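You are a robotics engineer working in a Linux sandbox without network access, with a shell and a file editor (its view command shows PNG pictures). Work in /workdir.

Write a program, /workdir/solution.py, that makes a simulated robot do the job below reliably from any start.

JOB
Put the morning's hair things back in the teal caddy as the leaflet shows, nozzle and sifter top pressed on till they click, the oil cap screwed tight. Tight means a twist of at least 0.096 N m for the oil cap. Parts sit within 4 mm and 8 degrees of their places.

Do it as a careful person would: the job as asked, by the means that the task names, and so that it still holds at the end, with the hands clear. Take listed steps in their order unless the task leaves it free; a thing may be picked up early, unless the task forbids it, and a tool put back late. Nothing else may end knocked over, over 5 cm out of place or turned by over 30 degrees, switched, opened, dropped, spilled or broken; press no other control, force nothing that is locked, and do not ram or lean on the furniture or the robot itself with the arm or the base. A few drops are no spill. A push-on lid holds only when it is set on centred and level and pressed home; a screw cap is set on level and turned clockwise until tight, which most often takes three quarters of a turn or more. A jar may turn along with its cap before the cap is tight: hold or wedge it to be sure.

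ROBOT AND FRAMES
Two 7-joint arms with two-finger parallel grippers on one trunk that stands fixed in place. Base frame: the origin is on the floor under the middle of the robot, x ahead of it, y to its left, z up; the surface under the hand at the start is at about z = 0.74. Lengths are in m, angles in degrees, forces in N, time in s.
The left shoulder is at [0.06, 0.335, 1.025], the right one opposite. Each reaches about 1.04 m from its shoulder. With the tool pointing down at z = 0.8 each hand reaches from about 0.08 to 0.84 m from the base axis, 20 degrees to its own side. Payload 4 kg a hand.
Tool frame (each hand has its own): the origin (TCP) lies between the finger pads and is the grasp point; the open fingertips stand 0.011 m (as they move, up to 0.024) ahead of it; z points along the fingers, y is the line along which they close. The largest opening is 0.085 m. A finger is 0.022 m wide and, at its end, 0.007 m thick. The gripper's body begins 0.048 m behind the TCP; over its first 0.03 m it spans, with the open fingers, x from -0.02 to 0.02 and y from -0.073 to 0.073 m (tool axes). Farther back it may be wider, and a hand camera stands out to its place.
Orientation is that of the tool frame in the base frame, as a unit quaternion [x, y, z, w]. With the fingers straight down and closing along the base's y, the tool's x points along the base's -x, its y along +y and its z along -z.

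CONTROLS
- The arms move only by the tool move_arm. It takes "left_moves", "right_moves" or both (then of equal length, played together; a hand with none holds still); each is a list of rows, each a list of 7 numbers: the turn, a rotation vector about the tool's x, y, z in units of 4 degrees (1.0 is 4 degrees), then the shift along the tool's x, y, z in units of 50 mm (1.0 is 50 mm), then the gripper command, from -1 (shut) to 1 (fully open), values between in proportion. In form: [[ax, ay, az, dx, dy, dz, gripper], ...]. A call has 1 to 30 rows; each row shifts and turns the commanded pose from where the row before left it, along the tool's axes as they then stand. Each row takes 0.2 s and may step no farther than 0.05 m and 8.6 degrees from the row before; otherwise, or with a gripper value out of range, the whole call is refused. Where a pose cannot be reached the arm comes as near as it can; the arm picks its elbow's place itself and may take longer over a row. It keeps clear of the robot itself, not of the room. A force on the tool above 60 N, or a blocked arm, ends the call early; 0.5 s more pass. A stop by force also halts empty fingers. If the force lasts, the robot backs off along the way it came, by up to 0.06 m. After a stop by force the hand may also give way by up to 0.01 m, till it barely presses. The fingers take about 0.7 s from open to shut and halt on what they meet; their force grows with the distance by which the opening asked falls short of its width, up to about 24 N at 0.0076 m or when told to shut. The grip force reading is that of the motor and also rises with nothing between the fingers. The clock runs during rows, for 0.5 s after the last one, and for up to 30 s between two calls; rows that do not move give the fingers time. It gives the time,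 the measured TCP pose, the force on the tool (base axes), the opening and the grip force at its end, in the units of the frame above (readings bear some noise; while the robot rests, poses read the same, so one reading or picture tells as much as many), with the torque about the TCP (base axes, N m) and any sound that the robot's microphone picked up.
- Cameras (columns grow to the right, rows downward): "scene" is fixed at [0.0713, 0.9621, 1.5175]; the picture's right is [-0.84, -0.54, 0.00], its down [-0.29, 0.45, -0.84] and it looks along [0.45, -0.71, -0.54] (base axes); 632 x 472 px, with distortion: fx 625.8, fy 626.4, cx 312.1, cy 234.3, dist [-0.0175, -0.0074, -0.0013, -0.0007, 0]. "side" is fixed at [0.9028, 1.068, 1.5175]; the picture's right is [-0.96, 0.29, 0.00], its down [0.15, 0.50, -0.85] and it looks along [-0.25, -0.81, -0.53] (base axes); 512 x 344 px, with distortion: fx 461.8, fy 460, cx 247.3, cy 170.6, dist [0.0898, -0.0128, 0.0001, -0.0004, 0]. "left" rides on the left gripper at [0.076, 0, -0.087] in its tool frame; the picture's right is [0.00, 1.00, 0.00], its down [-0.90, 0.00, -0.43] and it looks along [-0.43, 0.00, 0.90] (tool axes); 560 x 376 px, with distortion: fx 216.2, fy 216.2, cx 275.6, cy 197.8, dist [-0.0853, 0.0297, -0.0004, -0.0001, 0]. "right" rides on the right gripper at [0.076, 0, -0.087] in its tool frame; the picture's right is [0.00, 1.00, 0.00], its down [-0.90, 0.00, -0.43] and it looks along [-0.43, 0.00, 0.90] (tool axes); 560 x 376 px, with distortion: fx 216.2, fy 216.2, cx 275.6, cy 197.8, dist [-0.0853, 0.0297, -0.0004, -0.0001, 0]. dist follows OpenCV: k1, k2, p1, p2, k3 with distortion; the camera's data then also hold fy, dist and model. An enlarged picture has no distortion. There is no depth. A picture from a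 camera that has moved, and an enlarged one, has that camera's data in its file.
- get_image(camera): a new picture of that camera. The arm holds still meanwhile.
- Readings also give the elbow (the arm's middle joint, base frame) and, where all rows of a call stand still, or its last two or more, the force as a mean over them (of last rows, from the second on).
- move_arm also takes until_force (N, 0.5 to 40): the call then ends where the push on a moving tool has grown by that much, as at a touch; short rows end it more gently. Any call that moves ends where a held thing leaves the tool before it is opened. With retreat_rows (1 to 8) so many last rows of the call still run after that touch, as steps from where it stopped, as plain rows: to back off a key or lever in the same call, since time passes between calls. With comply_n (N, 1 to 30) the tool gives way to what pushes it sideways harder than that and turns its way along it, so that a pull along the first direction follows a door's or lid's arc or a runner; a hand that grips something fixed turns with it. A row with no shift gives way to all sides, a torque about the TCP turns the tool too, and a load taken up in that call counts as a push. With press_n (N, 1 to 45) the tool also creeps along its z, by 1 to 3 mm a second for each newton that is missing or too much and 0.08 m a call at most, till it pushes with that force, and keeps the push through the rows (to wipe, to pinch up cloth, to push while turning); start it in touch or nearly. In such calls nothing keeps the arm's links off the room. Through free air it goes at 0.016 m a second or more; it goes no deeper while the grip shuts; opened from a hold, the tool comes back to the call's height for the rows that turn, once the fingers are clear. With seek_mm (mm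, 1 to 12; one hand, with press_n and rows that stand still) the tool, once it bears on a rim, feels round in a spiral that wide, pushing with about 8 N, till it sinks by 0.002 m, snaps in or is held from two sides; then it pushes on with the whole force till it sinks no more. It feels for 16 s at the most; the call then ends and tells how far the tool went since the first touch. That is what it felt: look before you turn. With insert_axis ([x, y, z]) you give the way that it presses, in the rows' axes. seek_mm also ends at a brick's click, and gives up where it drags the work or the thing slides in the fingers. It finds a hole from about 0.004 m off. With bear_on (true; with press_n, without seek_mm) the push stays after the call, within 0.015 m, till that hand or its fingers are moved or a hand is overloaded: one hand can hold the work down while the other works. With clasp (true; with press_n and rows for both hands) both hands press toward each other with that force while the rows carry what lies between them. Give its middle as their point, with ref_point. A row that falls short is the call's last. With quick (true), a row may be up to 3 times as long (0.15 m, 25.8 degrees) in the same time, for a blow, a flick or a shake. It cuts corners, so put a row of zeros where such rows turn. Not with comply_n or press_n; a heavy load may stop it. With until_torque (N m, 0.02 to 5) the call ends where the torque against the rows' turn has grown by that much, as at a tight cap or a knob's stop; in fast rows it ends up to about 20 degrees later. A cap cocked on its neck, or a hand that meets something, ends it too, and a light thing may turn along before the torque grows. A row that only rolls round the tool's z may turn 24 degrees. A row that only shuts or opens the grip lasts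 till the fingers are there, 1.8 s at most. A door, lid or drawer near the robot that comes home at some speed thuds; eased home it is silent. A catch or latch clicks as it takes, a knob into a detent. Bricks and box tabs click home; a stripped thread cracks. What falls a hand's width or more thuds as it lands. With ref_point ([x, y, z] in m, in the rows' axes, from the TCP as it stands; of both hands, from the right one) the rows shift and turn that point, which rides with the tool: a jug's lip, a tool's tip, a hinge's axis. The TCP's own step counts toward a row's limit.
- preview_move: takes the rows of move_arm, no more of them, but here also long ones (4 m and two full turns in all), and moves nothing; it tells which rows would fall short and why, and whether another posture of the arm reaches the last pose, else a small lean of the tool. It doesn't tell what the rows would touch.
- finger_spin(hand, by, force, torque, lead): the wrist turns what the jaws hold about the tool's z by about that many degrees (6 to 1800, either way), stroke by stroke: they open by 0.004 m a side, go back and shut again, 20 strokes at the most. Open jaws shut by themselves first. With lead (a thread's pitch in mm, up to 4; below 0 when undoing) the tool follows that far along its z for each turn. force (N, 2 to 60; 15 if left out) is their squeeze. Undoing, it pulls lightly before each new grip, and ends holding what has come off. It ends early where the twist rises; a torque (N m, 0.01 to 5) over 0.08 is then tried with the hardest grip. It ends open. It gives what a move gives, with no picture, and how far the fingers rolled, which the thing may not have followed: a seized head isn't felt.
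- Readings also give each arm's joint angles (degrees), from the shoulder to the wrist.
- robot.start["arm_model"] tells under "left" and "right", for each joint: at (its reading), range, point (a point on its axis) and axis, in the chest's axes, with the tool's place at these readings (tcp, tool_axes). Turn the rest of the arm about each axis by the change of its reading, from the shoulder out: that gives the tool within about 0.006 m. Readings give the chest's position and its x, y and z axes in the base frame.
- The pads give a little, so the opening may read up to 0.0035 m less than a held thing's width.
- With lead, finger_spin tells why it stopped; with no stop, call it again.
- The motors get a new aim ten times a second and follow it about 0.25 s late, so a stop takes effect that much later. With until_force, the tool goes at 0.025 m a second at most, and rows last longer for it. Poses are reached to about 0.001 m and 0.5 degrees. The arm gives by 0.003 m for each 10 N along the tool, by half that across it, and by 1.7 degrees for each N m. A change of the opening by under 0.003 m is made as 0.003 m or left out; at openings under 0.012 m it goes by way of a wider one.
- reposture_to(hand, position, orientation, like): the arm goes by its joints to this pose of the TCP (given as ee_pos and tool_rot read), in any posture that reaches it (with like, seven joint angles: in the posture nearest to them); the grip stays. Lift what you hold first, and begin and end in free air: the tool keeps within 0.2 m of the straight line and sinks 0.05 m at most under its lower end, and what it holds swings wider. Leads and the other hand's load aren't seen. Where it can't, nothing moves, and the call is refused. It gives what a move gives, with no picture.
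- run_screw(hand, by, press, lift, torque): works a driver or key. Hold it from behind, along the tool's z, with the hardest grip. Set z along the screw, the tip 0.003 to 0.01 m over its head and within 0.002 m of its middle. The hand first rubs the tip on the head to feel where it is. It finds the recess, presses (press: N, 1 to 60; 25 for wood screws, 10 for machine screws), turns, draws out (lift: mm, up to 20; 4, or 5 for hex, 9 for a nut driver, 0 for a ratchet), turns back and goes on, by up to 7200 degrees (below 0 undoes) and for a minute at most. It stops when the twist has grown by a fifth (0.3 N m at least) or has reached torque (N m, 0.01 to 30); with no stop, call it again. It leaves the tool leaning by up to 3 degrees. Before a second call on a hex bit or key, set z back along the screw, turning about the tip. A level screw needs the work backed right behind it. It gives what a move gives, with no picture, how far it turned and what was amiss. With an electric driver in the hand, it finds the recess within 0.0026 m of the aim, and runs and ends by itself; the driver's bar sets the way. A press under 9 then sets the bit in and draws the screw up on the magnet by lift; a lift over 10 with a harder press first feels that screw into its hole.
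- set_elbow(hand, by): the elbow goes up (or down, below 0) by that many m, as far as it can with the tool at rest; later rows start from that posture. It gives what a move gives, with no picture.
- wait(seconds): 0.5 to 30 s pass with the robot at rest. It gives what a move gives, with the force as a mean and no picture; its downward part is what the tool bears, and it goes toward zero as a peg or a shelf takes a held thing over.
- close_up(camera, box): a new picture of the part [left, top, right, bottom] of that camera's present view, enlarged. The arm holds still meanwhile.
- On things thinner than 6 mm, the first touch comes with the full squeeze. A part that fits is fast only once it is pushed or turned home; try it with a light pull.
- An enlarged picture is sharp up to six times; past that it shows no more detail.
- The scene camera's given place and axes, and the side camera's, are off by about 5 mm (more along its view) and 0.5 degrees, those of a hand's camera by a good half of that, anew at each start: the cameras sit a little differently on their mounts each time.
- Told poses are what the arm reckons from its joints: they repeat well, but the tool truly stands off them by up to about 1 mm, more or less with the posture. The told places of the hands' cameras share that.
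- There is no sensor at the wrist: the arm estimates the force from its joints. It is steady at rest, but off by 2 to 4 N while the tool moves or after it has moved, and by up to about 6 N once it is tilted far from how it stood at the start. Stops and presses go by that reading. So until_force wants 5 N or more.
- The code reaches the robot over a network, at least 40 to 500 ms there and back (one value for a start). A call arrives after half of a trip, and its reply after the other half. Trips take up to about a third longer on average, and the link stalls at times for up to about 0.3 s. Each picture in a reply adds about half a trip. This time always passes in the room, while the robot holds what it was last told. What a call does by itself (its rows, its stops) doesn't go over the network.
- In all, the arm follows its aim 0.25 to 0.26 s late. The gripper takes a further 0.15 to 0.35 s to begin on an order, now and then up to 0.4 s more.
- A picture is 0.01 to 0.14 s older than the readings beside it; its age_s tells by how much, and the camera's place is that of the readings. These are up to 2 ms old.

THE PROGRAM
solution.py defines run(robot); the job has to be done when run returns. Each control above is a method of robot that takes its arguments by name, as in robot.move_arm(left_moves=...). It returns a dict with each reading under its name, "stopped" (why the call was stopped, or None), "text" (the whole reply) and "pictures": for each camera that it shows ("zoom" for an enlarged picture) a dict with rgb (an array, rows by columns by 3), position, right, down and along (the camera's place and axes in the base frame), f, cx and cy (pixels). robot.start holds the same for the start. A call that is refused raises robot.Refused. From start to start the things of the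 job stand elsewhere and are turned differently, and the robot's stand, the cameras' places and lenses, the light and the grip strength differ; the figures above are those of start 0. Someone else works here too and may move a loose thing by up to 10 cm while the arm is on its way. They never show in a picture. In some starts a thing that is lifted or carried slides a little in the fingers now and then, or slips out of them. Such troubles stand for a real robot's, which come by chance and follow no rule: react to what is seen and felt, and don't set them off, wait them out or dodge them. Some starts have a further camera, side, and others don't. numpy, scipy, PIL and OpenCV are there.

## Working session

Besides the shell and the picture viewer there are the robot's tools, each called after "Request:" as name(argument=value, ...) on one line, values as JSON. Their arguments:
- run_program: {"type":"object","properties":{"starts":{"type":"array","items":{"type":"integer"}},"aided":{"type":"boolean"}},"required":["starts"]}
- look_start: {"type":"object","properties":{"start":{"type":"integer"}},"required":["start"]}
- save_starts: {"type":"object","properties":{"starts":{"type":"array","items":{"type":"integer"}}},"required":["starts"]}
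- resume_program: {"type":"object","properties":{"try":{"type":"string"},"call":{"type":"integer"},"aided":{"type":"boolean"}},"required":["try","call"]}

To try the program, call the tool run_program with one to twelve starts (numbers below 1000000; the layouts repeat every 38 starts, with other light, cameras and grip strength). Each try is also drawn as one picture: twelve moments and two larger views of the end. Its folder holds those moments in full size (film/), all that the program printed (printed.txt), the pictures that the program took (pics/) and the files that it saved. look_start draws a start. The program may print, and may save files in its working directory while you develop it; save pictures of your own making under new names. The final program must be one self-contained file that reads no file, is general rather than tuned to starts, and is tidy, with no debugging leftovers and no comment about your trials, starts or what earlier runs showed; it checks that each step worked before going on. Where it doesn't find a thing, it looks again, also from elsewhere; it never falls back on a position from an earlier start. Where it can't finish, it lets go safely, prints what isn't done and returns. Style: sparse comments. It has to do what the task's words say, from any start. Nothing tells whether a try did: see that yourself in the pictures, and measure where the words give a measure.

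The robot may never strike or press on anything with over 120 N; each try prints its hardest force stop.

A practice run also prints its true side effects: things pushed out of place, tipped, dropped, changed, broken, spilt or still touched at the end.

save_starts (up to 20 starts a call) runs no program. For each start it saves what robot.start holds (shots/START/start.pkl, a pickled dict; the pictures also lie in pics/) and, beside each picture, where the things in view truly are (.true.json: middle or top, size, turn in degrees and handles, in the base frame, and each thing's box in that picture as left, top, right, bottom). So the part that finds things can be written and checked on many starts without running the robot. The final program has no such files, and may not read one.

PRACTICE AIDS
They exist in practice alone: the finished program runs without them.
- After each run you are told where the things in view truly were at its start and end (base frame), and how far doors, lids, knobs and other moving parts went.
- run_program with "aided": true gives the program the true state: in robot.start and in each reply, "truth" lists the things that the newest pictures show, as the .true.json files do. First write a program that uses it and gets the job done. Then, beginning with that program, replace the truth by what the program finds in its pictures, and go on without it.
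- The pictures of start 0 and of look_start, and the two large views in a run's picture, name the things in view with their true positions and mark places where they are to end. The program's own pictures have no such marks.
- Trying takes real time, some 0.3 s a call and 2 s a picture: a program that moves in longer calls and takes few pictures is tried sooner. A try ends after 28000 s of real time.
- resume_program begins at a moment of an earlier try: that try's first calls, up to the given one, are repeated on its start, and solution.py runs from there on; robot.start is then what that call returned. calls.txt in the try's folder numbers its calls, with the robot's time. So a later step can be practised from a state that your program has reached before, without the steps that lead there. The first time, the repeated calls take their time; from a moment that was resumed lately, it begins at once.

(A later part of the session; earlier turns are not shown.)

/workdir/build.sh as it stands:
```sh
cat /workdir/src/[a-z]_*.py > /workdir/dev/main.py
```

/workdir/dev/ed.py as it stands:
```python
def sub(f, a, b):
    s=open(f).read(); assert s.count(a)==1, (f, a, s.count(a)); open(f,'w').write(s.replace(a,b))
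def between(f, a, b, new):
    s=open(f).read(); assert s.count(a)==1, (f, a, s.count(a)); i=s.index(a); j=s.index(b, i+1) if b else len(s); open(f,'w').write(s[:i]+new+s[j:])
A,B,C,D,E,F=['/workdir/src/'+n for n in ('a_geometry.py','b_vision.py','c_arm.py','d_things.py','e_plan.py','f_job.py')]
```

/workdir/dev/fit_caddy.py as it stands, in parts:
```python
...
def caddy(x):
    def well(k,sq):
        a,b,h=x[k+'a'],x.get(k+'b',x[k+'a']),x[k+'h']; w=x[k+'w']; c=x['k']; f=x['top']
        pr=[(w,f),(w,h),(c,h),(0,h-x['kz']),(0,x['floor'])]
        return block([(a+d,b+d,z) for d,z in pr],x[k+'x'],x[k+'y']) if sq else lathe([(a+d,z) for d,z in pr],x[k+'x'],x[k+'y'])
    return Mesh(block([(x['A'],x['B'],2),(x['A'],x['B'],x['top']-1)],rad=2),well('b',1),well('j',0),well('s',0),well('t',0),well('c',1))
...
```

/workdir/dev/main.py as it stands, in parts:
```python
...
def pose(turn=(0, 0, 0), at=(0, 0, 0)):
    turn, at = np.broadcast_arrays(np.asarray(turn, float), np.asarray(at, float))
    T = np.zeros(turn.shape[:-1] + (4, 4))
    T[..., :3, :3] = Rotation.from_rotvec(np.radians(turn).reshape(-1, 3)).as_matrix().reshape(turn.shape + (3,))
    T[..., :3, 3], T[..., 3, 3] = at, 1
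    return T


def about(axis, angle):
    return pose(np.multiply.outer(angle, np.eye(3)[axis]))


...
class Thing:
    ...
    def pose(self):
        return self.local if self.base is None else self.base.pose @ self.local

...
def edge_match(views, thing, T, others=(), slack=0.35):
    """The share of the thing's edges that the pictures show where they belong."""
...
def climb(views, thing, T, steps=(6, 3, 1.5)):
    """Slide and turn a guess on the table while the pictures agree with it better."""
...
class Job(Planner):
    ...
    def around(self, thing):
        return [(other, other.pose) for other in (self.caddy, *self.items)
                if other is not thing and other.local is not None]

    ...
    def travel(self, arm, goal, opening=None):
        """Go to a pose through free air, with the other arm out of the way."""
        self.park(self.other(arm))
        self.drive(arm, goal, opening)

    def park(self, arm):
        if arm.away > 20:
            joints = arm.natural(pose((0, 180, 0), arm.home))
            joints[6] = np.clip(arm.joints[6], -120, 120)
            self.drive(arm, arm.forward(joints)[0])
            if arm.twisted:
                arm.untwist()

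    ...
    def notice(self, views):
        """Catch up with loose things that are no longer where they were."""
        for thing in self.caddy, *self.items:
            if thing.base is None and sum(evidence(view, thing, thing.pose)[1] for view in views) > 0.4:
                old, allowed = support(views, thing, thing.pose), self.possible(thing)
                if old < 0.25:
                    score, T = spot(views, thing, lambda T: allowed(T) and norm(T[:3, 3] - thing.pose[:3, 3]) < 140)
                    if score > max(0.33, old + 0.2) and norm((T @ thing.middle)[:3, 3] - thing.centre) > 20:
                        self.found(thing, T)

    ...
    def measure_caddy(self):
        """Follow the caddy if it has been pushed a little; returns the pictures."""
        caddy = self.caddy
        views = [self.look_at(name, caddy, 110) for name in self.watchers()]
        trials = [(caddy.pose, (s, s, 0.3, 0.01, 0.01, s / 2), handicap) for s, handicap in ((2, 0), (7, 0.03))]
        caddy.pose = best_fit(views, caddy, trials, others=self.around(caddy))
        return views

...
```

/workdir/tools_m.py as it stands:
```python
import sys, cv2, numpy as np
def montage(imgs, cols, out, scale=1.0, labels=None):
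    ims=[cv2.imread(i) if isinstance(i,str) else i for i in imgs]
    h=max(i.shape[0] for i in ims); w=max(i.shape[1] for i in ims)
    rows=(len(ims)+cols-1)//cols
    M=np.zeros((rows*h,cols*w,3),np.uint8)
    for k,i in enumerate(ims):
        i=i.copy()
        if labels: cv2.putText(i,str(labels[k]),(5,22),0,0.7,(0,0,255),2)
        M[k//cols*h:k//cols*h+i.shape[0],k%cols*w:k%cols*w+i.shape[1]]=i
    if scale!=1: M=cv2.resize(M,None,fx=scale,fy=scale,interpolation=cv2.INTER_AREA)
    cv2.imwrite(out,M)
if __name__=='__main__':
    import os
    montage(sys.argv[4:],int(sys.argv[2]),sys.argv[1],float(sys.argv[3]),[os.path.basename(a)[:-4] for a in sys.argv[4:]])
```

Request:
run_program(starts=[2054,16,35])

```text
start 2054: the program ran to its end; ended at 801 s after 488 calls; force stops 0; side effects: none; picture: runs/063_start2054/film.png
truly, at the start (base frame, m): hair care caddy middle [0.623, 0.164, 0.774], turned -10.0 degrees; coconut oil bottle middle [0.646, 0.316, 0.794], turned -37.0 degrees; powder shaker middle [0.675, -0.06, 0.798], turned -133.0 degrees; hair band jar middle [0.706, 0.025, 0.769], turned 176.0 degrees; small hairbrush middle [0.461, -0.139, 0.752], turned -73.0 degrees; wide-tooth comb middle [0.624, 0.458, 0.759], turned -100.0 degrees; dripper nozzle middle [0.487, 0.419, 0.748], turned 64.0 degrees; oil cap middle [0.416, 0.293, 0.762], turned 142.0 degrees; sifter top middle [0.391, 0.158, 0.75], turned -76.0 degrees; wooden rest middle [0.62, 0.436, 0.748], turned -100.0 degrees; medium heated roller middle [0.538, 0.61, 0.771], turned 90.0 degrees; caddy leaflet middle [0.877, 0.12, 0.873], turned -90.0 degrees
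truly, at the end (base frame, m): hair care caddy middle [0.623, 0.164, 0.774], turned -10.0 degrees; coconut oil bottle middle [0.537, 0.149, 0.808], turned -12.0 degrees; powder shaker middle [0.699, 0.12, 0.812], turned -10.0 degrees; hair band jar middle [0.616, 0.13, 0.783], turned -146.0 degrees; small hairbrush middle [0.585, 0.208, 0.839], turned -10.0 degrees; wide-tooth comb middle [0.683, 0.196, 0.841], turned -10.0 degrees; oil cap middle [0.537, 0.149, 0.867], turned 100.0 degrees; sifter top middle [0.699, 0.12, 0.869], turned 5.0 degrees
Trouble: the oil bottle slid in the fingers.
Trouble: the hair band jar is not where it was thought to be.
Everything is back in the caddy.

start 16: the program ran to its end; ended at 364 s after 229 calls; force stops 0; side effects: hc oil on the floor; picture: runs/063_start16/film.png
truly, at the start (base frame, m): hair care caddy middle [0.629, 0.111, 0.774], turned -94.0 degrees; coconut oil bottle middle [0.631, 0.292, 0.794], turned 29.0 degrees; powder shaker middle [0.758, 0.068, 0.798], turned -63.0 degrees; hair band jar middle [0.745, -0.144, 0.769], turned -176.0 degrees; small hairbrush middle [0.6, -0.167, 0.752], turned -71.0 degrees; wide-tooth comb middle [0.649, 0.428, 0.759], turned -88.0 degrees; dripper nozzle middle [0.395, 0.251, 0.754], turned 119.0 degrees; oil cap middle [0.494, 0.042, 0.762], turned 161.0 degrees; sifter top middle [0.496, 0.205, 0.75], turned -67.0 degrees; wooden rest middle [0.649, 0.405, 0.748], turned -88.0 degrees; medium heated roller middle [0.588, 0.56, 0.771], turned 90.0 degrees; large heated roller middle [0.658, 0.56, 0.771], turned 90.0 degrees; heater lead middle [0.681, 0.525, 0.743]
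truly, at the end (base frame, m): hair care caddy middle [0.622, 0.035, 0.774], turned -94.0 degrees; powder shaker middle [0.758, 0.068, 0.798], turned -63.0 degrees; hair band jar middle [0.745, -0.144, 0.769], turned -176.0 degrees; small hairbrush middle [0.6, -0.167, 0.752], turned -71.0 degrees; wide-tooth comb middle [0.649, 0.428, 0.759], turned -88.0 degrees; dripper nozzle middle [0.395, 0.251, 0.754], turned 119.0 degrees; oil cap middle [0.494, 0.042, 0.762], turned 161.0 degrees; sifter top middle [0.496, 0.205, 0.75], turned -67.0 degrees
Trouble: the caddy is not where it was.
Trouble: the oil bottle slipped out of the fingers.
Trouble: there is no clear way for the left hand.
Trouble: the oil bottle is not where it was thought to be.
Trouble: the oil bottle is not where it was thought to be.
Trouble: the oil bottle is not where it was thought to be.
Trouble: the oil bottle is not where it was thought to be.
Trouble: the oil bottle is not where it was thought to be.
Trouble: the oil bottle is not where it was thought to be.
Trouble: the oil bottle is not where it was thought to be.
Giving up: 10 attempts have failed.
Not done: oil bottle, nozzle, oil cap, powder shaker, sifter top, hair band jar, hairbrush, comb.

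start 35: the program ran to its end; ended at 566 s after 399 calls; force stops 0; side effects: none; picture: runs/063_start35/film.png
truly, at the start (base frame, m): hair care caddy middle [0.636, 0.14, 0.774], turned -89.0 degrees; coconut oil bottle middle [0.428, 0.189, 0.794], turned -113.0 degrees; powder shaker middle [0.698, -0.079, 0.798], turned -142.0 degrees; hair band jar middle [0.445, -0.058, 0.769], turned 88.0 degrees; small hairbrush middle [0.701, -0.165, 0.752], turned -93.0 degrees; wide-tooth comb middle [0.683, 0.464, 0.759], turned -80.0 degrees; dripper nozzle middle [0.774, 0.335, 0.754], turned 12.0 degrees; oil cap middle [0.784, 0.093, 0.762], turned -101.0 degrees; sifter top middle [0.766, 0.01, 0.75], turned -37.0 degrees; wooden rest middle [0.686, 0.441, 0.748], turned -80.0 degrees
truly, at the end (base frame, m): hair care caddy middle [0.636, 0.14, 0.774], turned -89.0 degrees; coconut oil bottle middle [0.604, 0.222, 0.808], turned -91.0 degrees; powder shaker middle [0.607, 0.058, 0.812], turned -89.0 degrees; hair band jar middle [0.602, 0.139, 0.783], turned 58.0 degrees; small hairbrush middle [0.672, 0.186, 0.839], turned -88.0 degrees; wide-tooth comb middle [0.678, 0.085, 0.841], turned -89.0 degrees; dripper nozzle middle [0.604, 0.222, 0.87], turned -4.0 degrees; oil cap middle [0.604, 0.222, 0.867], turned -102.0 degrees; sifter top middle [0.607, 0.058, 0.869], turned -33.0 degrees
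Trouble: the fingers met something on their way to the hairbrush.
Everything is back in the caddy.
```

View /workdir/runs/063_start16/film.png

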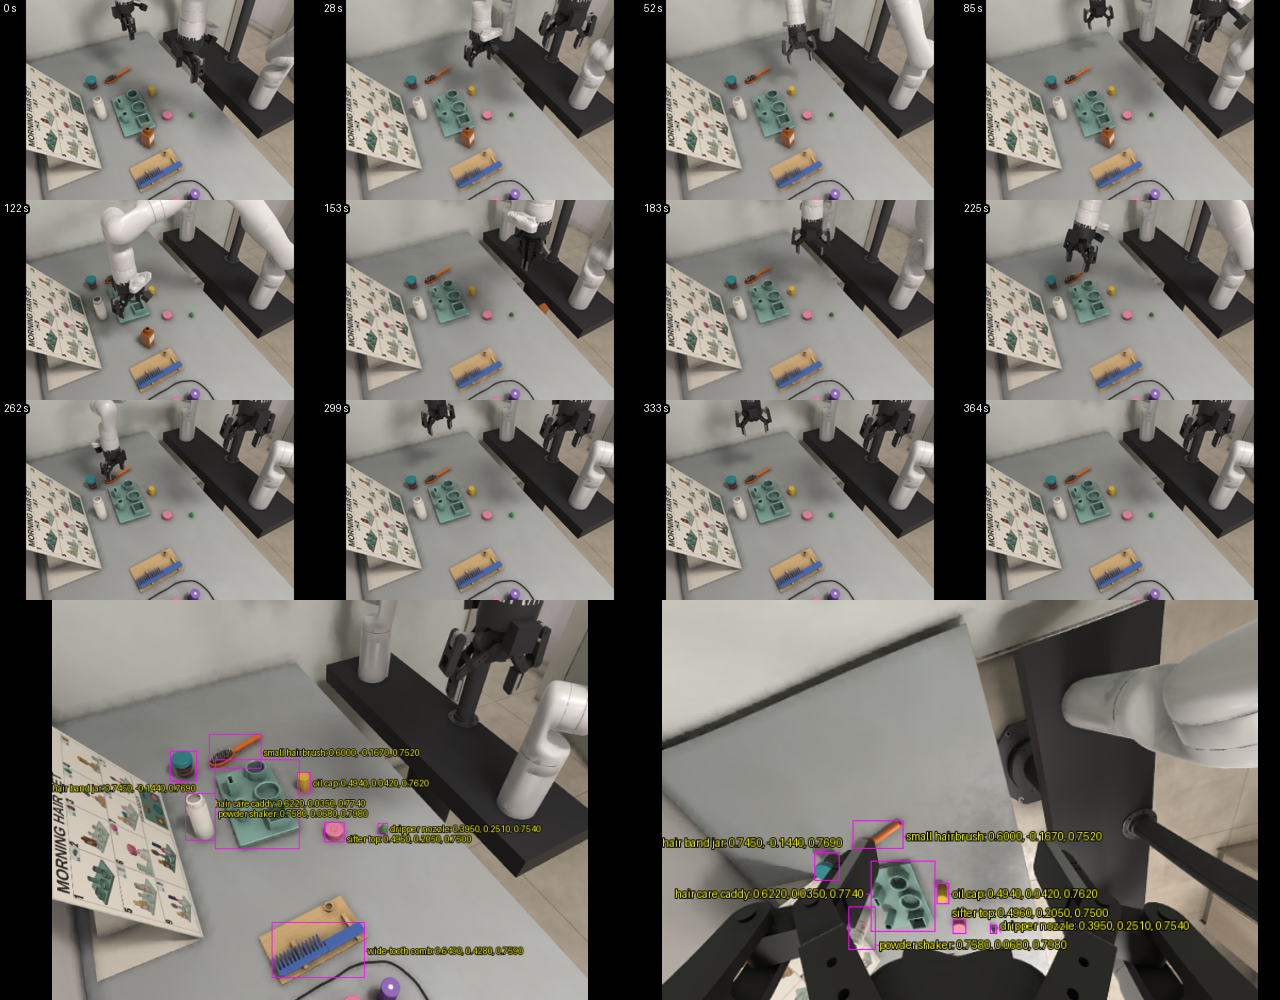

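```bash
cd /workdir; awk '{printf "%s %s %s | ", $1,$2,$4} NR%8==0{print ""}' runs/063_start16/calls.txt | head -32; ls runs/063_start16/pics | grep png | tr '\n' ' '; ls runs/063_start16/film
```

```text
1 3.1 set_elbow | 2 5.9 move_arm | 3 7.0 move_arm | 4 14.5 reposture_to | 5 18.0 move_arm | 6 22.7 move_arm | 7 23.1 get_image | 8 23.8 close_up | 
9 27.0 move_arm | 10 27.5 get_image | 11 28.2 close_up | 12 32.8 move_arm | 13 33.2 get_image | 14 33.9 close_up | 15 39.1 move_arm | 16 39.5 get_image | 
17 40.2 close_up | 18 44.7 move_arm | 19 47.0 move_arm | 20 47.5 get_image | 21 48.1 close_up | 22 52.2 move_arm | 23 52.7 get_image | 24 53.4 close_up | 
25 58.9 move_arm | 26 59.3 get_image | 27 60.0 close_up | 28 63.7 move_arm | 29 65.9 set_elbow | 30 67.8 move_arm | 31 68.3 get_image | 32 68.9 close_up | 
33 72.2 move_arm | 34 72.7 close_up | 35 73.3 close_up | 36 84.6 move_arm | 37 85.1 get_image | 38 85.7 close_up | 39 89.4 move_arm | 40 92.5 move_arm | 
41 93.0 get_image | 42 93.6 close_up | 43 109.5 close_up | 44 110.3 close_up | 45 114.0 move_arm | 46 114.4 get_image | 47 115.1 get_image | 48 115.9 close_up | 
49 120.4 move_arm | 50 120.8 get_image | 51 121.5 get_image | 52 122.3 close_up | 53 124.2 move_arm | 54 124.6 close_up | 55 126.9 move_arm | 56 128.2 move_arm | 
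57 129.3 move_arm | 58 133.6 move_arm | 59 135.7 move_arm | 60 137.2 move_arm | 61 137.6 close_up | 62 138.3 close_up | 63 138.9 close_up | 64 145.0 move_arm | 
65 145.4 close_up | 66 146.1 close_up | 67 146.8 close_up | 68 147.5 close_up | 69 148.2 close_up | 70 148.8 close_up | 71 153.2 move_arm | 72 155.1 move_arm | 
73 156.8 move_arm | 74 161.2 move_arm | 75 161.6 get_image | 76 162.3 close_up | 77 163.0 get_image | 78 163.7 get_image | 79 164.7 close_up | 80 165.3 close_up | 
81 166.0 close_up | 82 169.0 move_arm | 83 169.4 get_image | 84 170.1 close_up | 85 170.8 get_image | 86 171.5 get_image | 87 173.7 move_arm | 88 174.1 get_image | 
89 174.8 close_up | 90 177.8 move_arm | 91 178.2 get_image | 92 178.9 close_up | 93 182.9 move_arm | 94 183.4 get_image | 95 184.1 close_up | 96 187.3 move_arm | 
97 187.8 get_image | 98 188.4 close_up | 99 190.7 move_arm | 100 191.1 get_image | 101 191.8 close_up | 102 194.4 move_arm | 103 196.1 move_arm | 104 198.5 move_arm | 
105 198.9 get_image | 106 199.6 close_up | 107 200.3 get_image | 108 201.0 get_image | 109 204.1 move_arm | 110 204.6 get_image | 111 205.2 close_up | 112 209.1 move_arm | 
113 209.5 get_image | 114 210.1 close_up | 115 213.6 move_arm | 116 214.0 get_image | 117 214.7 close_up | 118 219.5 move_arm | 119 220.0 get_image | 120 220.7 close_up | 
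121 224.2 move_arm | 122 224.7 get_image | 123 225.3 close_up | 124 230.7 move_arm | 125 234.0 move_arm | 126 234.5 get_image | 127 235.2 close_up | 128 238.5 move_arm | 
129 238.9 get_image | 130 239.6 close_up | 131 241.5 close_up | 132 242.2 close_up | 133 244.7 move_arm | 134 245.1 get_image | 135 245.8 get_image | 136 246.5 close_up | 
137 249.8 move_arm | 138 251.5 move_arm | 139 253.7 move_arm | 140 254.1 get_image | 141 254.8 close_up | 142 255.4 get_image | 143 256.1 get_image | 144 257.1 close_up | 
145 257.8 close_up | 146 260.9 move_arm | 147 261.4 get_image | 148 262.1 get_image | 149 262.9 close_up | 150 265.4 move_arm | 151 267.2 move_arm | 152 269.7 move_arm | 
153 270.2 get_image | 154 270.9 close_up | 155 271.6 get_image | 156 272.3 get_image | 157 274.9 move_arm | 158 275.3 get_image | 159 276.0 close_up | 160 278.8 move_arm | 
161 279.3 get_image | 162 280.0 close_up | 163 283.4 move_arm | 164 283.8 get_image | 165 284.5 close_up | 166 285.9 close_up | 167 286.6 close_up | 168 289.2 move_arm | 
169 289.7 get_image | 170 290.4 get_image | 171 291.2 close_up | 172 293.3 move_arm | 173 295.0 move_arm | 174 297.2 move_arm | 175 297.6 get_image | 176 298.3 close_up | 
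177 298.9 get_image | 178 299.6 get_image | 179 302.1 move_arm | 180 302.5 get_image | 181 303.1 close_up | 182 304.2 close_up | 183 304.8 close_up | 184 307.8 move_arm | 
185 308.2 get_image | 186 308.9 get_image | 187 309.7 close_up | 188 312.4 move_arm | 189 314.1 move_arm | 190 316.3 move_arm | 191 316.7 get_image | 192 317.4 close_up | 
193 318.1 get_image | 194 318.8 get_image | 195 319.6 close_up | 196 320.3 close_up | 197 323.4 move_arm | 198 323.8 get_image | 199 324.5 get_image | 200 325.3 close_up | 
201 327.6 move_arm | 202 329.1 move_arm | 203 331.3 move_arm | 204 331.7 get_image | 205 332.3 close_up | 206 333.0 get_image | 207 333.7 get_image | 208 334.8 close_up | 
209 335.5 close_up | 210 338.6 move_arm | 211 339.0 get_image | 212 339.7 get_image | 213 340.5 close_up | 214 343.1 move_arm | 215 344.8 move_arm | 216 347.2 move_arm | 
217 347.6 get_image | 218 348.3 close_up | 219 349.0 get_image | 220 349.6 get_image | 221 350.7 close_up | 222 351.4 close_up | 223 354.5 move_arm | 224 354.9 get_image | 
225 355.6 get_image | 226 356.5 close_up | 227 358.8 move_arm | 228 360.3 move_arm | 229 363.7 move_arm | 000_left.png 000_right.png 000_scene.png 000_side.png 010_right.png 011_zoom.png 013_right.png 014_zoom.png 017_right.png 019_zoom.png 022_right.png 023_zoom.png 027_left.png 028_zoom.png 031_left.png 032_zoom.png 035_left.png 036_zoom.png 041_left.png 042_zoom.png 045_zoom.png 046_zoom.png 049_right.png 050_zoom.png 054_left.png 055_zoom.png 056_zoom.png 058_zoom.png 060_left.png 061_scene.png 062_zoom.png 064_left.png 065_scene.png 066_zoom.png 068_zoom.png 077_zoom.png 078_zoom.png 079_zoom.png 082_zoom.png 083_zoom.png 084_zoom.png 085_zoom.png 086_zoom.png 087_zoom.png 093_left.png 095_zoom.png 096_scene.png 097_side.png 098_zoom.png 099_zoom.png 100_zoom.png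 102_left.png 103_zoom.png 104_scene.png 105_side.png 107_left.png 108_zoom.png 110_left.png 111_zoom.png 114_left.png 115_zoom.png 117_left.png 118_zoom.png 120_left.png 121_zoom.png 126_left.png 127_zoom.png 128_scene.png 129_side.png 131_left.png 132_zoom.png 134_left.png 135_zoom.png 138_left.png 139_zoom.png 141_left.png 142_zoom.png 144_left.png 145_zoom.png 149_right.png 150_zoom.png 153_right.png 154_zoom.png 155_zoom.png 156_zoom.png 158_right.png 159_scene.png 160_zoom.png 164_right.png 165_zoom.png 166_scene.png 167_side.png 168_zoom.png 169_zoom.png 171_right.png 172_scene.png 173_zoom.png 177_right.png 178_zoom.png 179_scene.png 180_side.png 182_right.png 183_zoom.png 185_right.png 186_zoom.png 188_right.png 189_zoom.png 190_zoom.png 192_zoom.png 194_right.png 195_scene.png 196_zoom.png 200_right.png 201_zoom.png 202_scene.png 203_side.png 205_right.png 206_zoom.png 207_zoom.png 208_zoom.png 210_right.png 211_scene.png 212_zoom.png 216_right.png 217_zoom.png 218_scene.png 219_side.png 220_zoom.png 221_zoom.png 223_right.png 224_scene.png 225_zoom.png 229_right.png 230_zoom.png 231_scene.png 232_side.png 233_zoom.png 234_zoom.png 236_right.png 237_scene.png 238_zoom.png 242_right.png 243_zoom.png 244_scene.png 245_side.png 246_zoom.png 247_zoom.png 249_right.png 250_scene.png 251_zoom.png 00_0s.png
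01_28s.png
02_52s.png
03_85s.png
04_122s.png
05_153s.png
06_183s.png
07_225s.png
08_262s.png
09_299s.png
10_333s.png
11_364s.png
```

```bash
cd /workdir; grep -l "caddy is not where" runs/*/printed.txt; cd runs/063_start16/pics; python ../../../tools_m.py ../../../tmp/m.png 3 0.75 000_scene.png 061_scene.png 065_scene.png 060_left.png 064_left.png 082_zoom.png; cd /workdir; sed -n 95,367p src/b_vision.py
```

```text
runs/063_start16/printed.txt
        """Which of the points lie behind the thing when it is at T."""
        eye = apply(inv(T), [self.eye])[0]
        rays = apply(inv(T), points) - eye
        lengths = norm(rays, axis=1, keepdims=True)
        hidden = norm(np.cross(rays / lengths, thing.middle[:3, 3] - eye), axis=1) < thing.radius
        if hidden.any():
            triangles = thing.points[thing.faces] - eye
            triangles = triangles[(np.sum(thing.normals * triangles[:, 0], 1) < -1e-3) & (thing.solid | vague)]
            rays = np.float32(rays * (1 - 0.8 / lengths))[hidden].T
            a, b, c = np.float32(inv(triangles.swapaxes(1, 2))).swapaxes(0, 1) @ rays
            hidden[hidden] = ((a > 1e-4) & (b > 1e-4) & (c > -1e-4) & (a + b + c > 1)).any(0)
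        return hidden

    def visible(self, points, things):
        seen = self.shows(self.project(points))
        for thing, T in things:
            seen[seen] = ~self.hides(thing, T, points[seen])
        return seen

    def outline(self, thing, T, others=()):
        """Points of the thing along its visible edges, their pixels, and the edges' normals there."""
        corners = apply(T, thing.points)
        facing = np.sum(thing.normals @ T[:3, :3].T * (corners[thing.faces[:, 0]] - self.eye), 1) < 0
        a, b = facing[thing.sides.T]
        edges = thing.edges[(a != b) | (thing.creased & a)]
        pixels = self.project(corners)
        course = pixels[edges[:, 1]] - pixels[edges[:, 0]]
        lengths = norm(course, axis=1).clip(1e-6, 1500)
        total = np.cumsum(lengths)
        spots = np.arange(0.5, total[-1], np.clip(total[-1] / 600, 1.5, 8))
        k = np.searchsorted(total, spots)
        share = ((total[k] - spots) / lengths[k])[:, None]
        points = thing.points[edges[k, 0]] * share + thing.points[edges[k, 1]] * (1 - share)
        seen = self.visible(apply(T, points), others)
        seen[seen] = ~self.hides(thing, T, apply(T, points[seen]), vague=False)
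        points, course = points[seen], course[k[seen]]
        return points, self.project(apply(T, points)), course[:, ::-1] * [1, -1] / norm(course, axis=1, keepdims=True)

    def contrast(self, pixels, normals, reach, step):
        """Offsets along the normals, and how sharply the picture changes at each."""
        offsets = step * np.arange(-np.ceil(reach / step) - 1, np.ceil(reach / step) + 2)
        levels = 0
        for aside in (-1.5, 0, 1.5):
            line = (pixels + aside * normals[:, ::-1] * [1, -1])[:, None] + offsets[:, None] * normals[:, None]
            levels = levels + cv2.remap(self.smooth, np.float32(line), None, cv2.INTER_CUBIC,
                                        borderMode=cv2.BORDER_REPLICATE) / 3
        return offsets[1:-1], norm(levels[:, 2:] - levels[:, :-2], axis=2) / (2 * step)

    def nearest_edge(self, pixels, normals, reach):
        offsets, contrast = self.contrast(pixels, normals, reach + 0.5, 0.5)
        before, here, after = contrast[:, :-2], contrast[:, 1:-1], contrast[:, 2:]
        peak = (here > before) & (here >= after) & (here > 0.02)
        best = np.argmax(peak * np.minimum(here, 0.12) * np.exp(-2 * (offsets[1:-1] / reach) ** 2), 1)
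        pick = np.arange(len(pixels)), best
        bend = np.minimum(before[pick] - 2 * here[pick] + after[pick], -1e-9)
        return offsets[best + 1] + 0.25 * (before[pick] - after[pick]) / bend, peak[pick]


def edge_match(views, thing, T, others=(), slack=0.35):
    """The share of the thing's edges that the pictures show where they belong."""
    found, weight = 0, 1e-6
    for view in views:
        _, pixels, normals = view.outline(thing, T, others)
        if len(pixels) > 8:
            reach = max(1.0, slack * view.scale(T[:3, 3]))
            offset, peak = view.nearest_edge(pixels, normals, reach + 1)
            found += min(len(pixels), 60) * np.mean(peak & (np.abs(offset) < reach))
            weight += min(len(pixels), 60)
    return found / weight


def fit(views, thing, T, spread, axes=None, others=()):
    """Move the thing from T onto the edges in the pictures.

    spread: how far off T may be, along and about the given axes (the thing's own if left out).
    """
    axes = T @ thing.middle if axes is None else axes
    spread, rng, x = np.array(spread, float), np.random.default_rng(0), np.zeros(6)

    def moved(x):
        return axes @ pose(x[..., 3:] * spread[3:], x[..., :3] * spread[:3]) @ inv(axes) @ T

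    for search, reach in (1, 0), (0.4, 0), (0, 3), (0, 2), (0, 1.5):
        terms = []
        for view in views:
            points, pixels, normals = view.outline(thing, moved(x), others)
            if len(points) > 25:
                nudged = view.project(apply(moved(x + 0.01 * np.eye(6)), points))
                terms.append((view, pixels, normals, np.sum((nudged - pixels) * normals, 2).T / 0.01))
        if not terms:
            break
        x = x + (search_step(terms, x, search, rng) if search else refine_step(terms, x, reach, axes[:3, 3]))
    return moved(x)


def align(view, thing, point, others):
    """Shift a view's camera sideways until it shows a known thing in its place, near the point."""
    axes = np.c_[view.pose[:, :3], np.r_[point, 1]]
    view.told = thing.pose @ inv(fit([view], thing, thing.pose, (2, 2, *[0.01] * 4), axes, others)) @ view.told


def best_fit(views, thing, trials, axes=None, others=()):
    """The best of several fits. A trial is a start, a spread, and by how much it has to win."""
    poses = [fit(views, thing, T, spread, axes, others) for T, spread, _ in trials]
    matches = np.array([edge_match(views + views[:1], thing, T, others) for T in poses])
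    k = np.argmax(matches - [handicap for _, _, handicap in trials])
    return poses[k]


def search_step(terms, x, search, rng):
    """Try many small moves and close in on those that put the most edges on contrast."""
    tables = []
    for view, pixels, normals, slope in terms:
        every = slice(None, None, 1 + len(pixels) // 200)
        reach = np.clip(3 * search * np.percentile(norm(slope, axis=1), 90), 4, 150)
        offsets, contrast = view.contrast(pixels[every], normals[every], reach, 1)
        strength = contrast / (contrast + 0.05)
        tables.append((strength - gaussian_filter1d(strength, 5), slope[every], len(offsets) // 2))
    trials = search * rng.normal(size=(3000, 6))
    for blur in (1 / 25, 1 / 40, 0, 0):
        score = -0.004 * np.sum((x + trials) ** 2, 1)
        for strength, slope, middle in tables:
            index = np.clip(trials @ slope.T + middle + 0.5, 0, 2 * middle).astype(int)
            strength = gaussian_filter1d(strength, max(0.6, blur * middle))
            score += strength[np.arange(len(slope)), index].mean(1) / len(tables)
        best = trials[np.argsort(-score)[:25]]
        trials = np.vstack([best, np.repeat(best, 40, 0) + search * max(3 * blur, 0.04) * rng.normal(size=(1000, 6))])
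    return best[0]


def refine_step(terms, x, reach, place):
    slopes, misses, shares = [], [], []
    for view, pixels, normals, slope in terms:
        noise = max(0.5, view.camera.noise * view.scale(place))
        offset, found = view.nearest_edge(pixels, normals, 2 * reach * noise)
        slopes.append(slope[found] / noise)
        misses.append(offset[found] / noise)
        shares.append(np.full(found.sum(), min(1, 40 / len(pixels))))
    slope, miss, share = np.vstack(slopes), np.hstack(misses), np.hstack(shares)
    step = np.zeros(6)
    for _ in range(6):
        weight = share / (1 + ((miss - slope @ step) / (0.6 * reach)) ** 2)
        step = np.linalg.solve(slope.T * weight @ slope + np.eye(6), slope.T @ (weight * miss) - x)
    return step


def evidence(view, thing, T):
    """How well a picture agrees with the thing being at T, and how much that picture counts."""
    hulls = [view.project(apply(T, part.points)) for part in thing.parts]
    low, high = np.vstack(hulls).min(0), np.vstack(hulls).max(0)
    if (high < 0).any() or (low > view.size).any() or (high - low > 3 * view.size).any():
        return 0, 0
    scale = view.scale(T[:3, 3])
    rim = int(np.clip(6 * scale, 3, 20))
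    corner = np.floor(low).astype(int) - rim
    drawn = np.zeros(np.ceil(high - corner + rim).astype(int)[::-1], np.uint8)
    for k in np.argsort([-norm((T @ part.box[0])[:3, 3] - view.eye) for part in thing.parts]):
        cv2.fillConvexPoly(drawn, cv2.convexHull(np.int32(8 * (hulls[k] - corner))), 1 + int(k >= thing.plain), shift=3)
    around = (cv2.dilate(np.uint8(drawn == 1), np.ones((2 * rim + 1,) * 2, np.uint8)) > 0) & (drawn == 0)
    (u0, v0), (u1, v1) = np.maximum(corner, 0), np.minimum(corner + drawn.shape[::-1], view.size)
    window, part = np.s_[v0:v1, u0:u1], np.s_[v0 - corner[1]:v1 - corner[1], u0 - corner[0]:u1 - corner[0]]
    inside, around = view.clear[window] & (drawn[part] == 1), view.clear[window] & around[part]
    shown = inside.sum() / (np.sum(drawn == 1) + 1)
    if shown < 0.3 or not around.any():
        return 0, 0
    weight = shown ** 2 * min(scale, 1.5)
    if thing.colour is None:
        return 1.5 * edge_match([view], thing, T, slack=1.0) - 0.3, weight
    mask = view.mask(thing.colour)[window]
    return mask[inside].mean() - mask[around].mean(), weight


def support(views, thing, T):
    scores, weights = np.transpose([evidence(view, thing, T) for view in views])
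    return scores @ weights / (weights.sum() + 0.15)


def blobs(view, thing):
    """Pixels at which the middle of the thing's coloured part may be."""
    _, _, stats, centres = cv2.connectedComponentsWithStats(view.mask(thing.colour))
    size = np.ptp(thing.tinted, axis=0).max()
    for area, centre in zip(stats[1:, 4], centres[1:]):
        ray = view.rays(centre)[0]
        if area > 12 and ray[Z] < -0.2:
            scale = view.scale(view.eye + ray * (TABLE + 20 - view.eye[Z]) / ray[Z])
            if 0.04 < area / (size * scale) ** 2 < 2:
                yield centre


def correlate(image, pattern, window):
    """How alike the image is to the pattern within the window, around each pixel."""
    window = np.float32(window / window.sum())
    pattern = pattern - np.sum(pattern * window)
    mean, square, product_ = (cv2.filter2D(values, -1, np.float32(kernel)) for values, kernel in (
        (image, window), (image ** 2, window), (image, pattern * window)))
    return product_ / np.sqrt((np.abs(square - mean ** 2) + 0.0002) * np.sum(pattern ** 2 * window))


def pale_spots(views, thing):
    """Poses for a thing with no colour: where the bright rim of its mouth shows, or its bright flank."""
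    x, y = np.meshgrid(np.arange(250, 920, 1.5), np.arange(-600, 600, 1.5))
    u, v = 1.5 * np.mgrid[-45:46, -45:46][::-1]
    radius = np.hypot(u, v)
    patterns = [[(thing.rests[0][0], np.exp(-((radius - 15.2) / 2.5) ** 2), radius < 24)], []]
    for T in about(Z, np.arange(0, 180, 9)) @ thing.rests[1][0]:
        lengthwise, across = np.abs(u * T[X, Z] + v * T[Y, Z]), np.abs(u * T[Y, Z] - v * T[X, Z])
        patterns[1].append((T, (lengthwise < 55) & (across < 19), (lengthwise < 63) & (across < 28)))
    for view, family in product(views, patterns[:1 + thing.lost]):
        pixels = view.project(np.dstack([x, y, np.full_like(x, apply(family[0][0], thing.points)[:, Z].max())]))
        flat = cv2.remap(view.smooth.mean(2), np.float32(pixels), None, cv2.INTER_LINEAR)
        matches = view.shows(pixels) * np.array([correlate(flat, bright, window) for _, bright, window in family])
        best = matches.max(0)
        for _ in range(3):
            row, column = np.unravel_index(best.argmax(), best.shape)
            T = family[matches[:, row, column].argmax()][0]
            yield from pose(at=(x[row, column], y[row, column], 0)) @ about(Z, [0, 180][:len(family)]) @ T
            cv2.circle(best, (int(column), int(row)), 15, 0, -1)


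def guesses(views, thing, allowed):
    if thing.colour is None:
        yield from filter(allowed, pale_spots(views, thing))
        return
    for view in views:
        for pixel in blobs(view, thing):
            ray = view.rays(pixel)[0]
            for rests, level in product(thing.rests, (0, 6, 14) if thing.fallen else thing.levels):
                rests = along(Z, level) @ rests
                spots = apply(rests, [(thing.tinted.min(0) + thing.tinted.max(0)) / 2])[:, 0]
                poses = pose(at=view.eye + np.outer((spots[:, Z] - view.eye[Z]) / ray[Z], ray) - spots) @ rests
                if any(map(allowed, poses[::4])):
                    score, k = max((evidence(view, thing, T)[0], k) for k, T in enumerate(poses))
                    if score > 0.15:
                        yield poses[k]


def on_table(T):
    return 200 < T[X, 3] < 980 and abs(T[Y, 3]) < 700


def climb(views, thing, T, steps=(6, 3, 1.5)):
    """Slide and turn a guess on the table while the pictures agree with it better."""
    score = support(views, thing, T)
    lying = abs(T[Z, Z]) < 0.9
    for step in steps:
        heading = about(Z, np.degrees(np.arctan2(T[Y, Z], T[X, Z])) * lying)
        moves = [heading @ along(axis, way * step) @ inv(heading) for axis in (X, Y) for way in (-1, 1)]
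        moves += [about(Z, way * step * 60 / max(thing.radius, 30)) for way in (-1, 1) if thing.step or lying]
        for move in moves * 2:
            for _ in range(4):
                centre = pose(at=(T @ thing.middle)[:3, 3])
                trial = centre @ move @ inv(centre) @ T
                better = support(views, thing, trial)
                if better <= score:
                    break
                score, T = better, trial
    return score, T


def spot(views, thing, allowed=on_table):
    """The thing's likeliest pose on the table, and the support for it."""
    def odds(found):
        score, T = found
        unusual = np.abs(T[Z, :3] - thing.rests[0][0, Z, :3]).max() > 0.5
        return score - 0.12 * unusual - max(0, abs(T[Y, 3]) - 470) / 400

    ranked = sorted(((support(views, thing, T), T) for T in guesses(views, thing, allowed)), key=odds, reverse=True)
    distinct = []
    for score, T in ranked:
        if score > 0.5 * ranked[0][0] and all(
                norm(T[:3, 3] - other[:3, 3]) > 25 or apart(T, other)[1] > 45 for other in distinct):
            distinct.append(T)
    return max((climb(views, thing, T) for T in distinct[:4]), key=odds, default=(0, None))
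```

View /workdir/tmp/m.png

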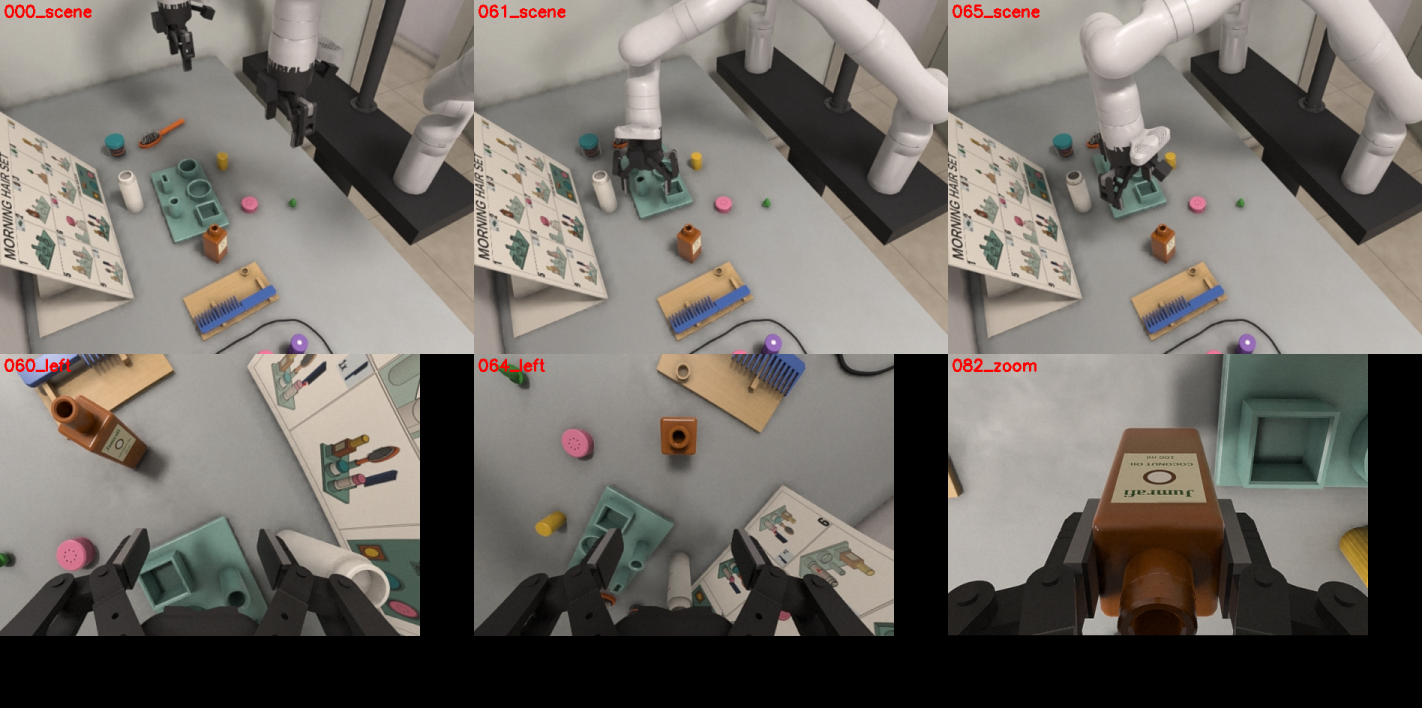

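```bash
cd /workdir; PYTHONPATH=dev:$PYTHONPATH python - <<'E'
from ed import *
sub(F,'''        if arm.away > 20:
            joints''','''        if arm.away > 20 and not arm.held:
            joints''')
sub(F,'''        """Go to a pose through free air, with the other arm out of the way."""''','''        """Go to a pose through free air, with the other arm out of the way unless it holds something."""''')
sub(F,'''        for thing in self.caddy, *self.items:
            if thing.base is None and sum(''','''        if edge_match(views, self.caddy, self.caddy.pose, self.around(self.caddy), slack=1) < 0.55:
            self.measure_caddy()
        for thing in self.items:
            if thing.base is None and sum(''')
sub(F,'''        """Follow the caddy if it has been pushed a little; returns the pictures."""''','''        """Follow the caddy if it has been pushed; returns the pictures."""''')
sub(F,'''        trials = [(caddy.pose, (s, s, 0.3, 0.01, 0.01, s / 2), handicap) for s, handicap in ((2, 0), (7, 0.03))]
''','''        starts = (caddy.pose, 2, 0), (caddy.pose, 7, 0.03), (climb(views, caddy, caddy.pose, (20, 8, 3))[1], 6, 0.1)
        trials = [(T, (s, s, 0.3, 0.01, 0.01, s / 2), handicap) for T, s, handicap in starts]
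''')
E
sh build.sh; awk 'length>120' dev/main.py; cat dev/solution_dbg.py; sed -n 1,99p src/d_things.py
```

```text
import sys
sys.path.insert(0, '/workdir/dev')
from dbg import run


# ---------------------------------------------------------------- the things

class Grips:
    """Tool poses in a thing's frame: turned about its axis by spin, and by pitch about the closing line.

    The axis passes between the pads at the given height, inset from the fingertips. The hand comes from,
    and leaves by, so far back.
    """

    def __init__(self, width, back, spin, pitch, height, inset, cost):
        self.width, self.back, self.spin, self.pitch, self.cost = width, back, spin, pitch, cost
        self.poses = along(Z, height) @ about(Z, spin) @ about(Y, 180 + pitch) @ along(Z, inset - fingertip(width))


class Item(Thing):
    """A thing that goes in the caddy.

    seat: where its foot ends on its parent; depth: how far it overlaps the parent there; snug: how much of
    that is a close fit; top and side: a grip's width, the pads' height (the least, for top) and the spins
    that suit; symmetry: the least turn that leaves it as the leaflet shows; joint: 'click', 'screw' or None;
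    printed: its front is told by a print; swivels: it can be turned in its seat.
    """

    def __init__(self, name, parts, colour, parent, seat, depth, top, side, snug=None, symmetry=15, joint=None,
                 printed=False, swivels=False, **more):
        super().__init__(name, parts, colour, **more)
        self.parent, self.offset, self.depth, self.snug = parent, pose(at=seat), depth, snug or depth
        self.symmetry, self.joint, self.printed, self.swivels = symmetry, joint, printed, swivels
        self.facing_known, self.placed, self.fast, self.misses = not printed, False, False, 0
        self.skin = np.vstack([box_points(part.box) for part in self.parts])

        width, low, spins = top
        inset = min(15, (self.height - low) / 2 - 3)
        spin, pitch = grid(spins, np.arange(-32, 33, 8))
        rise = inset * np.cos(np.radians(pitch)) + 11 * np.abs(np.sin(np.radians(pitch)))
        back, cost = self.height - low + 25, (pitch / 9) ** 2
        self.top = Grips(width, back, spin, pitch, low + rise, inset, cost)
        self.under = Grips(width, 50, spin, 180 + pitch, min(low + 6, 16) - rise, inset, cost)

        width, height, spins = side
        spin, way, lean, inset = grid(spins, (-90, 90), (-20, -10, 0, 10, 20), (14, 9, 6, 3.5, 1.5))
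        self.side = Grips(width, 65, spin, way + lean, height, inset, (lean / 9) ** 2 + 12 / inset)

    @property
    def seat(self):
        return self.parent.pose @ self.offset

    def grips_at(self, T):
        return self.top if T[Z, Z] > 0.7 else self.under if T[Z, Z] < -0.7 else self.side


def catalogue():
    """The caddy, the wooden rest, and the items in the leaflet's order."""
    any_way, square = np.arange(0, 360, 15), np.arange(0, 360, 90)
    any_end = STAND, LIE, UPSIDE_DOWN
    caddy = Thing(
        'caddy', [block([(120, 70, 2), (120, 70, 13.5)], corner=2), well(-82, -30, 42, 20.5, 20.5),
                  well(0, -34, 34, 26.8), well(82, -30, 42, 21.8), well(-45, 42, 69, 8.8),
                  well(45, 42, 59, 11.8, 3.8, wall=5)], TEAL, step=180, levels=[0])
    rest = Thing('wooden rest', [block([(50, 90, 0), (50, 90, 6)])], (WOOD, BLUE_GREY), step=180, levels=[0])
    bottle = Item(
        'oil bottle', [pebble(19.8, 86, 3), lathe([(10.1, 86), (10.1, 108), (6.1, 108), (5, 70)])], AMBER,
        caddy, seat=(-82, -30, 14), depth=28, top=(40, 56, square), side=(40, 24, square),
        symmetry=180, printed=True, rests=(STAND, LIE), step=90)
    nozzle = Item(
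        'nozzle', [lathe([(5, 0), (6.2, 1.5), (6.2, 7), (10.2, 7), (10.2, 10), (6, 10), (6, 21), (1.9, 29)])], GREEN,
        bottle, seat=(0, 0, 101), depth=7, top=(12.5, 12, any_way), side=(20.4, -0.5, any_way),
        joint='click', rests=(STAND, (110, 0)))
    cap = Item(
        'oil cap', [lathe([(11.3, 40), (11.3, 0), (14.7, 0), (14.7, 42.5), (13.2, 44)])], YELLOW,
        bottle, seat=(0, 0, 96), depth=34, top=(29, 20, any_way), side=(29, 5, any_way),
        snug=15, joint='screw', rests=any_end)
    shaker = Item(
        'powder shaker', [lathe([(21, 1), (21, 106), (17, 106), (17, 117), (13.4, 117), (13.4, 95)])], None,
        caddy, seat=(82, -30, 14), depth=28, top=(42, 74, any_way), side=(42, 40, any_way),
        symmetry=360, printed=True, swivels=True, rests=any_end)
    sifter = Item(
        'sifter top', [lathe([(17, 17), (17, 1), (18, 0), (21, 0), (21, 18), (19, 20)])], PINK,
        shaker, seat=(0, 0, 106), depth=11, top=(42, 2.5, any_way), side=(42, 0, any_way),
        joint='click', rests=any_end)
    jar = Item(
        'hair band jar', [lathe([(26.9, 45.5), (26.9, 56.3), (25.6, 58)])], CYAN,
        caddy, seat=(0, -34, 14), depth=20, top=(54, 40, any_way), side=(51, 20, any_way),
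        vague=[lathe([(25.7, 0), (25.7, 45.5)])], rests=any_end)
    brush = Item(
        'hairbrush', [lathe([(6.2, 0), (8.1, 1.7), (8.1, 97.7)]), oval([(23.2, 39.8, 0), (23.2, 39.8, 7.7)], 129.5)],
        BROWN, caddy, seat=(-45, 42, 14), depth=55, top=(46, 115, (90, 270)), side=(16, 66, any_way),
        symmetry=360, swivels=True, vague=[oval([(20, 34, -17), (19, 34, 0)], 130)],
        rests=(LIE, (85, 180), (83, 90), (83, 270)), step=360)
    comb = Item(
        'comb', [block([(8, 3, 0), (11, 3, 3), (11, 3, 78)]), block([(6, 3, 78), (6, 3, 175)], x=-5)], BLUE,
        caddy, seat=(45, 42, 14), depth=45, top=(6, 140, (0, 180)), side=(22, 62, (90, 270)),
        symmetry=360, vague=[block([(14, 2, 79), (14, 2, 174)], x=15)], opaque=True,
        rests=(LIE, (90, 180)), step=360, levels=(0, 16))
    # At these grips the comb hides its own foot from the hand's camera.
    comb.top.cost = comb.top.cost + 8 * (comb.top.pitch > np.where(comb.top.spin, -8, 16))
    return caddy, rest, [bottle, nozzle, cap, shaker, sifter, jar, brush, comb]
```

```bash
cd /workdir; cat > dev/solution_shift.py <<'E'
import sys
sys.path.insert(0, '/workdir/dev')
import main
from main import *

Base = main.Job
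class Test(Base):
    done = set()
    def where(self):
        T = self.caddy.pose
        return np.round([T[0, 3], T[1, 3], np.degrees(np.arctan2(T[1, 0], T[0, 0]))], 1)
    def notice(self, views):
        m = edge_match(views, self.caddy, self.caddy.pose, self.around(self.caddy), slack=1)
        a = self.where()
        Base.notice(self, views)
        print('notice', round(m, 2), a, self.where())
    def shove(self, key, x, y, yaw):
        if key not in self.done:
            self.done.add(key)
            a = self.where()
            self.caddy.pose = pose(at=(x, y, 0)) @ self.caddy.pose @ about(Z, yaw)
            print('SHOVE', key, a, self.where())
    def insert(self, arm, spin):
        if arm.held.name == 'oil bottle': self.shove('b', -50, 60, 0)
        if arm.held.name == 'hair band jar': self.shove('j', -15, -20, 5)
        print('insert', arm.held.name, self.where())
        return Base.insert(self, arm, spin)
    def pick(self, thing):
        if thing.name == 'nozzle': self.shove('n', -60, -70, 0)
        if thing.name == 'powder shaker': self.shove('s', -85, 30, 12)
        if thing.name == 'hairbrush': self.shove('h', 10, 25, 0)
        return Base.pick(self, thing)
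main.Job = Test
def run(robot):
    Test.done = set()
    main.run(robot)
E
cp dev/solution_shift.py solution.py
```

```text
(no output)
```

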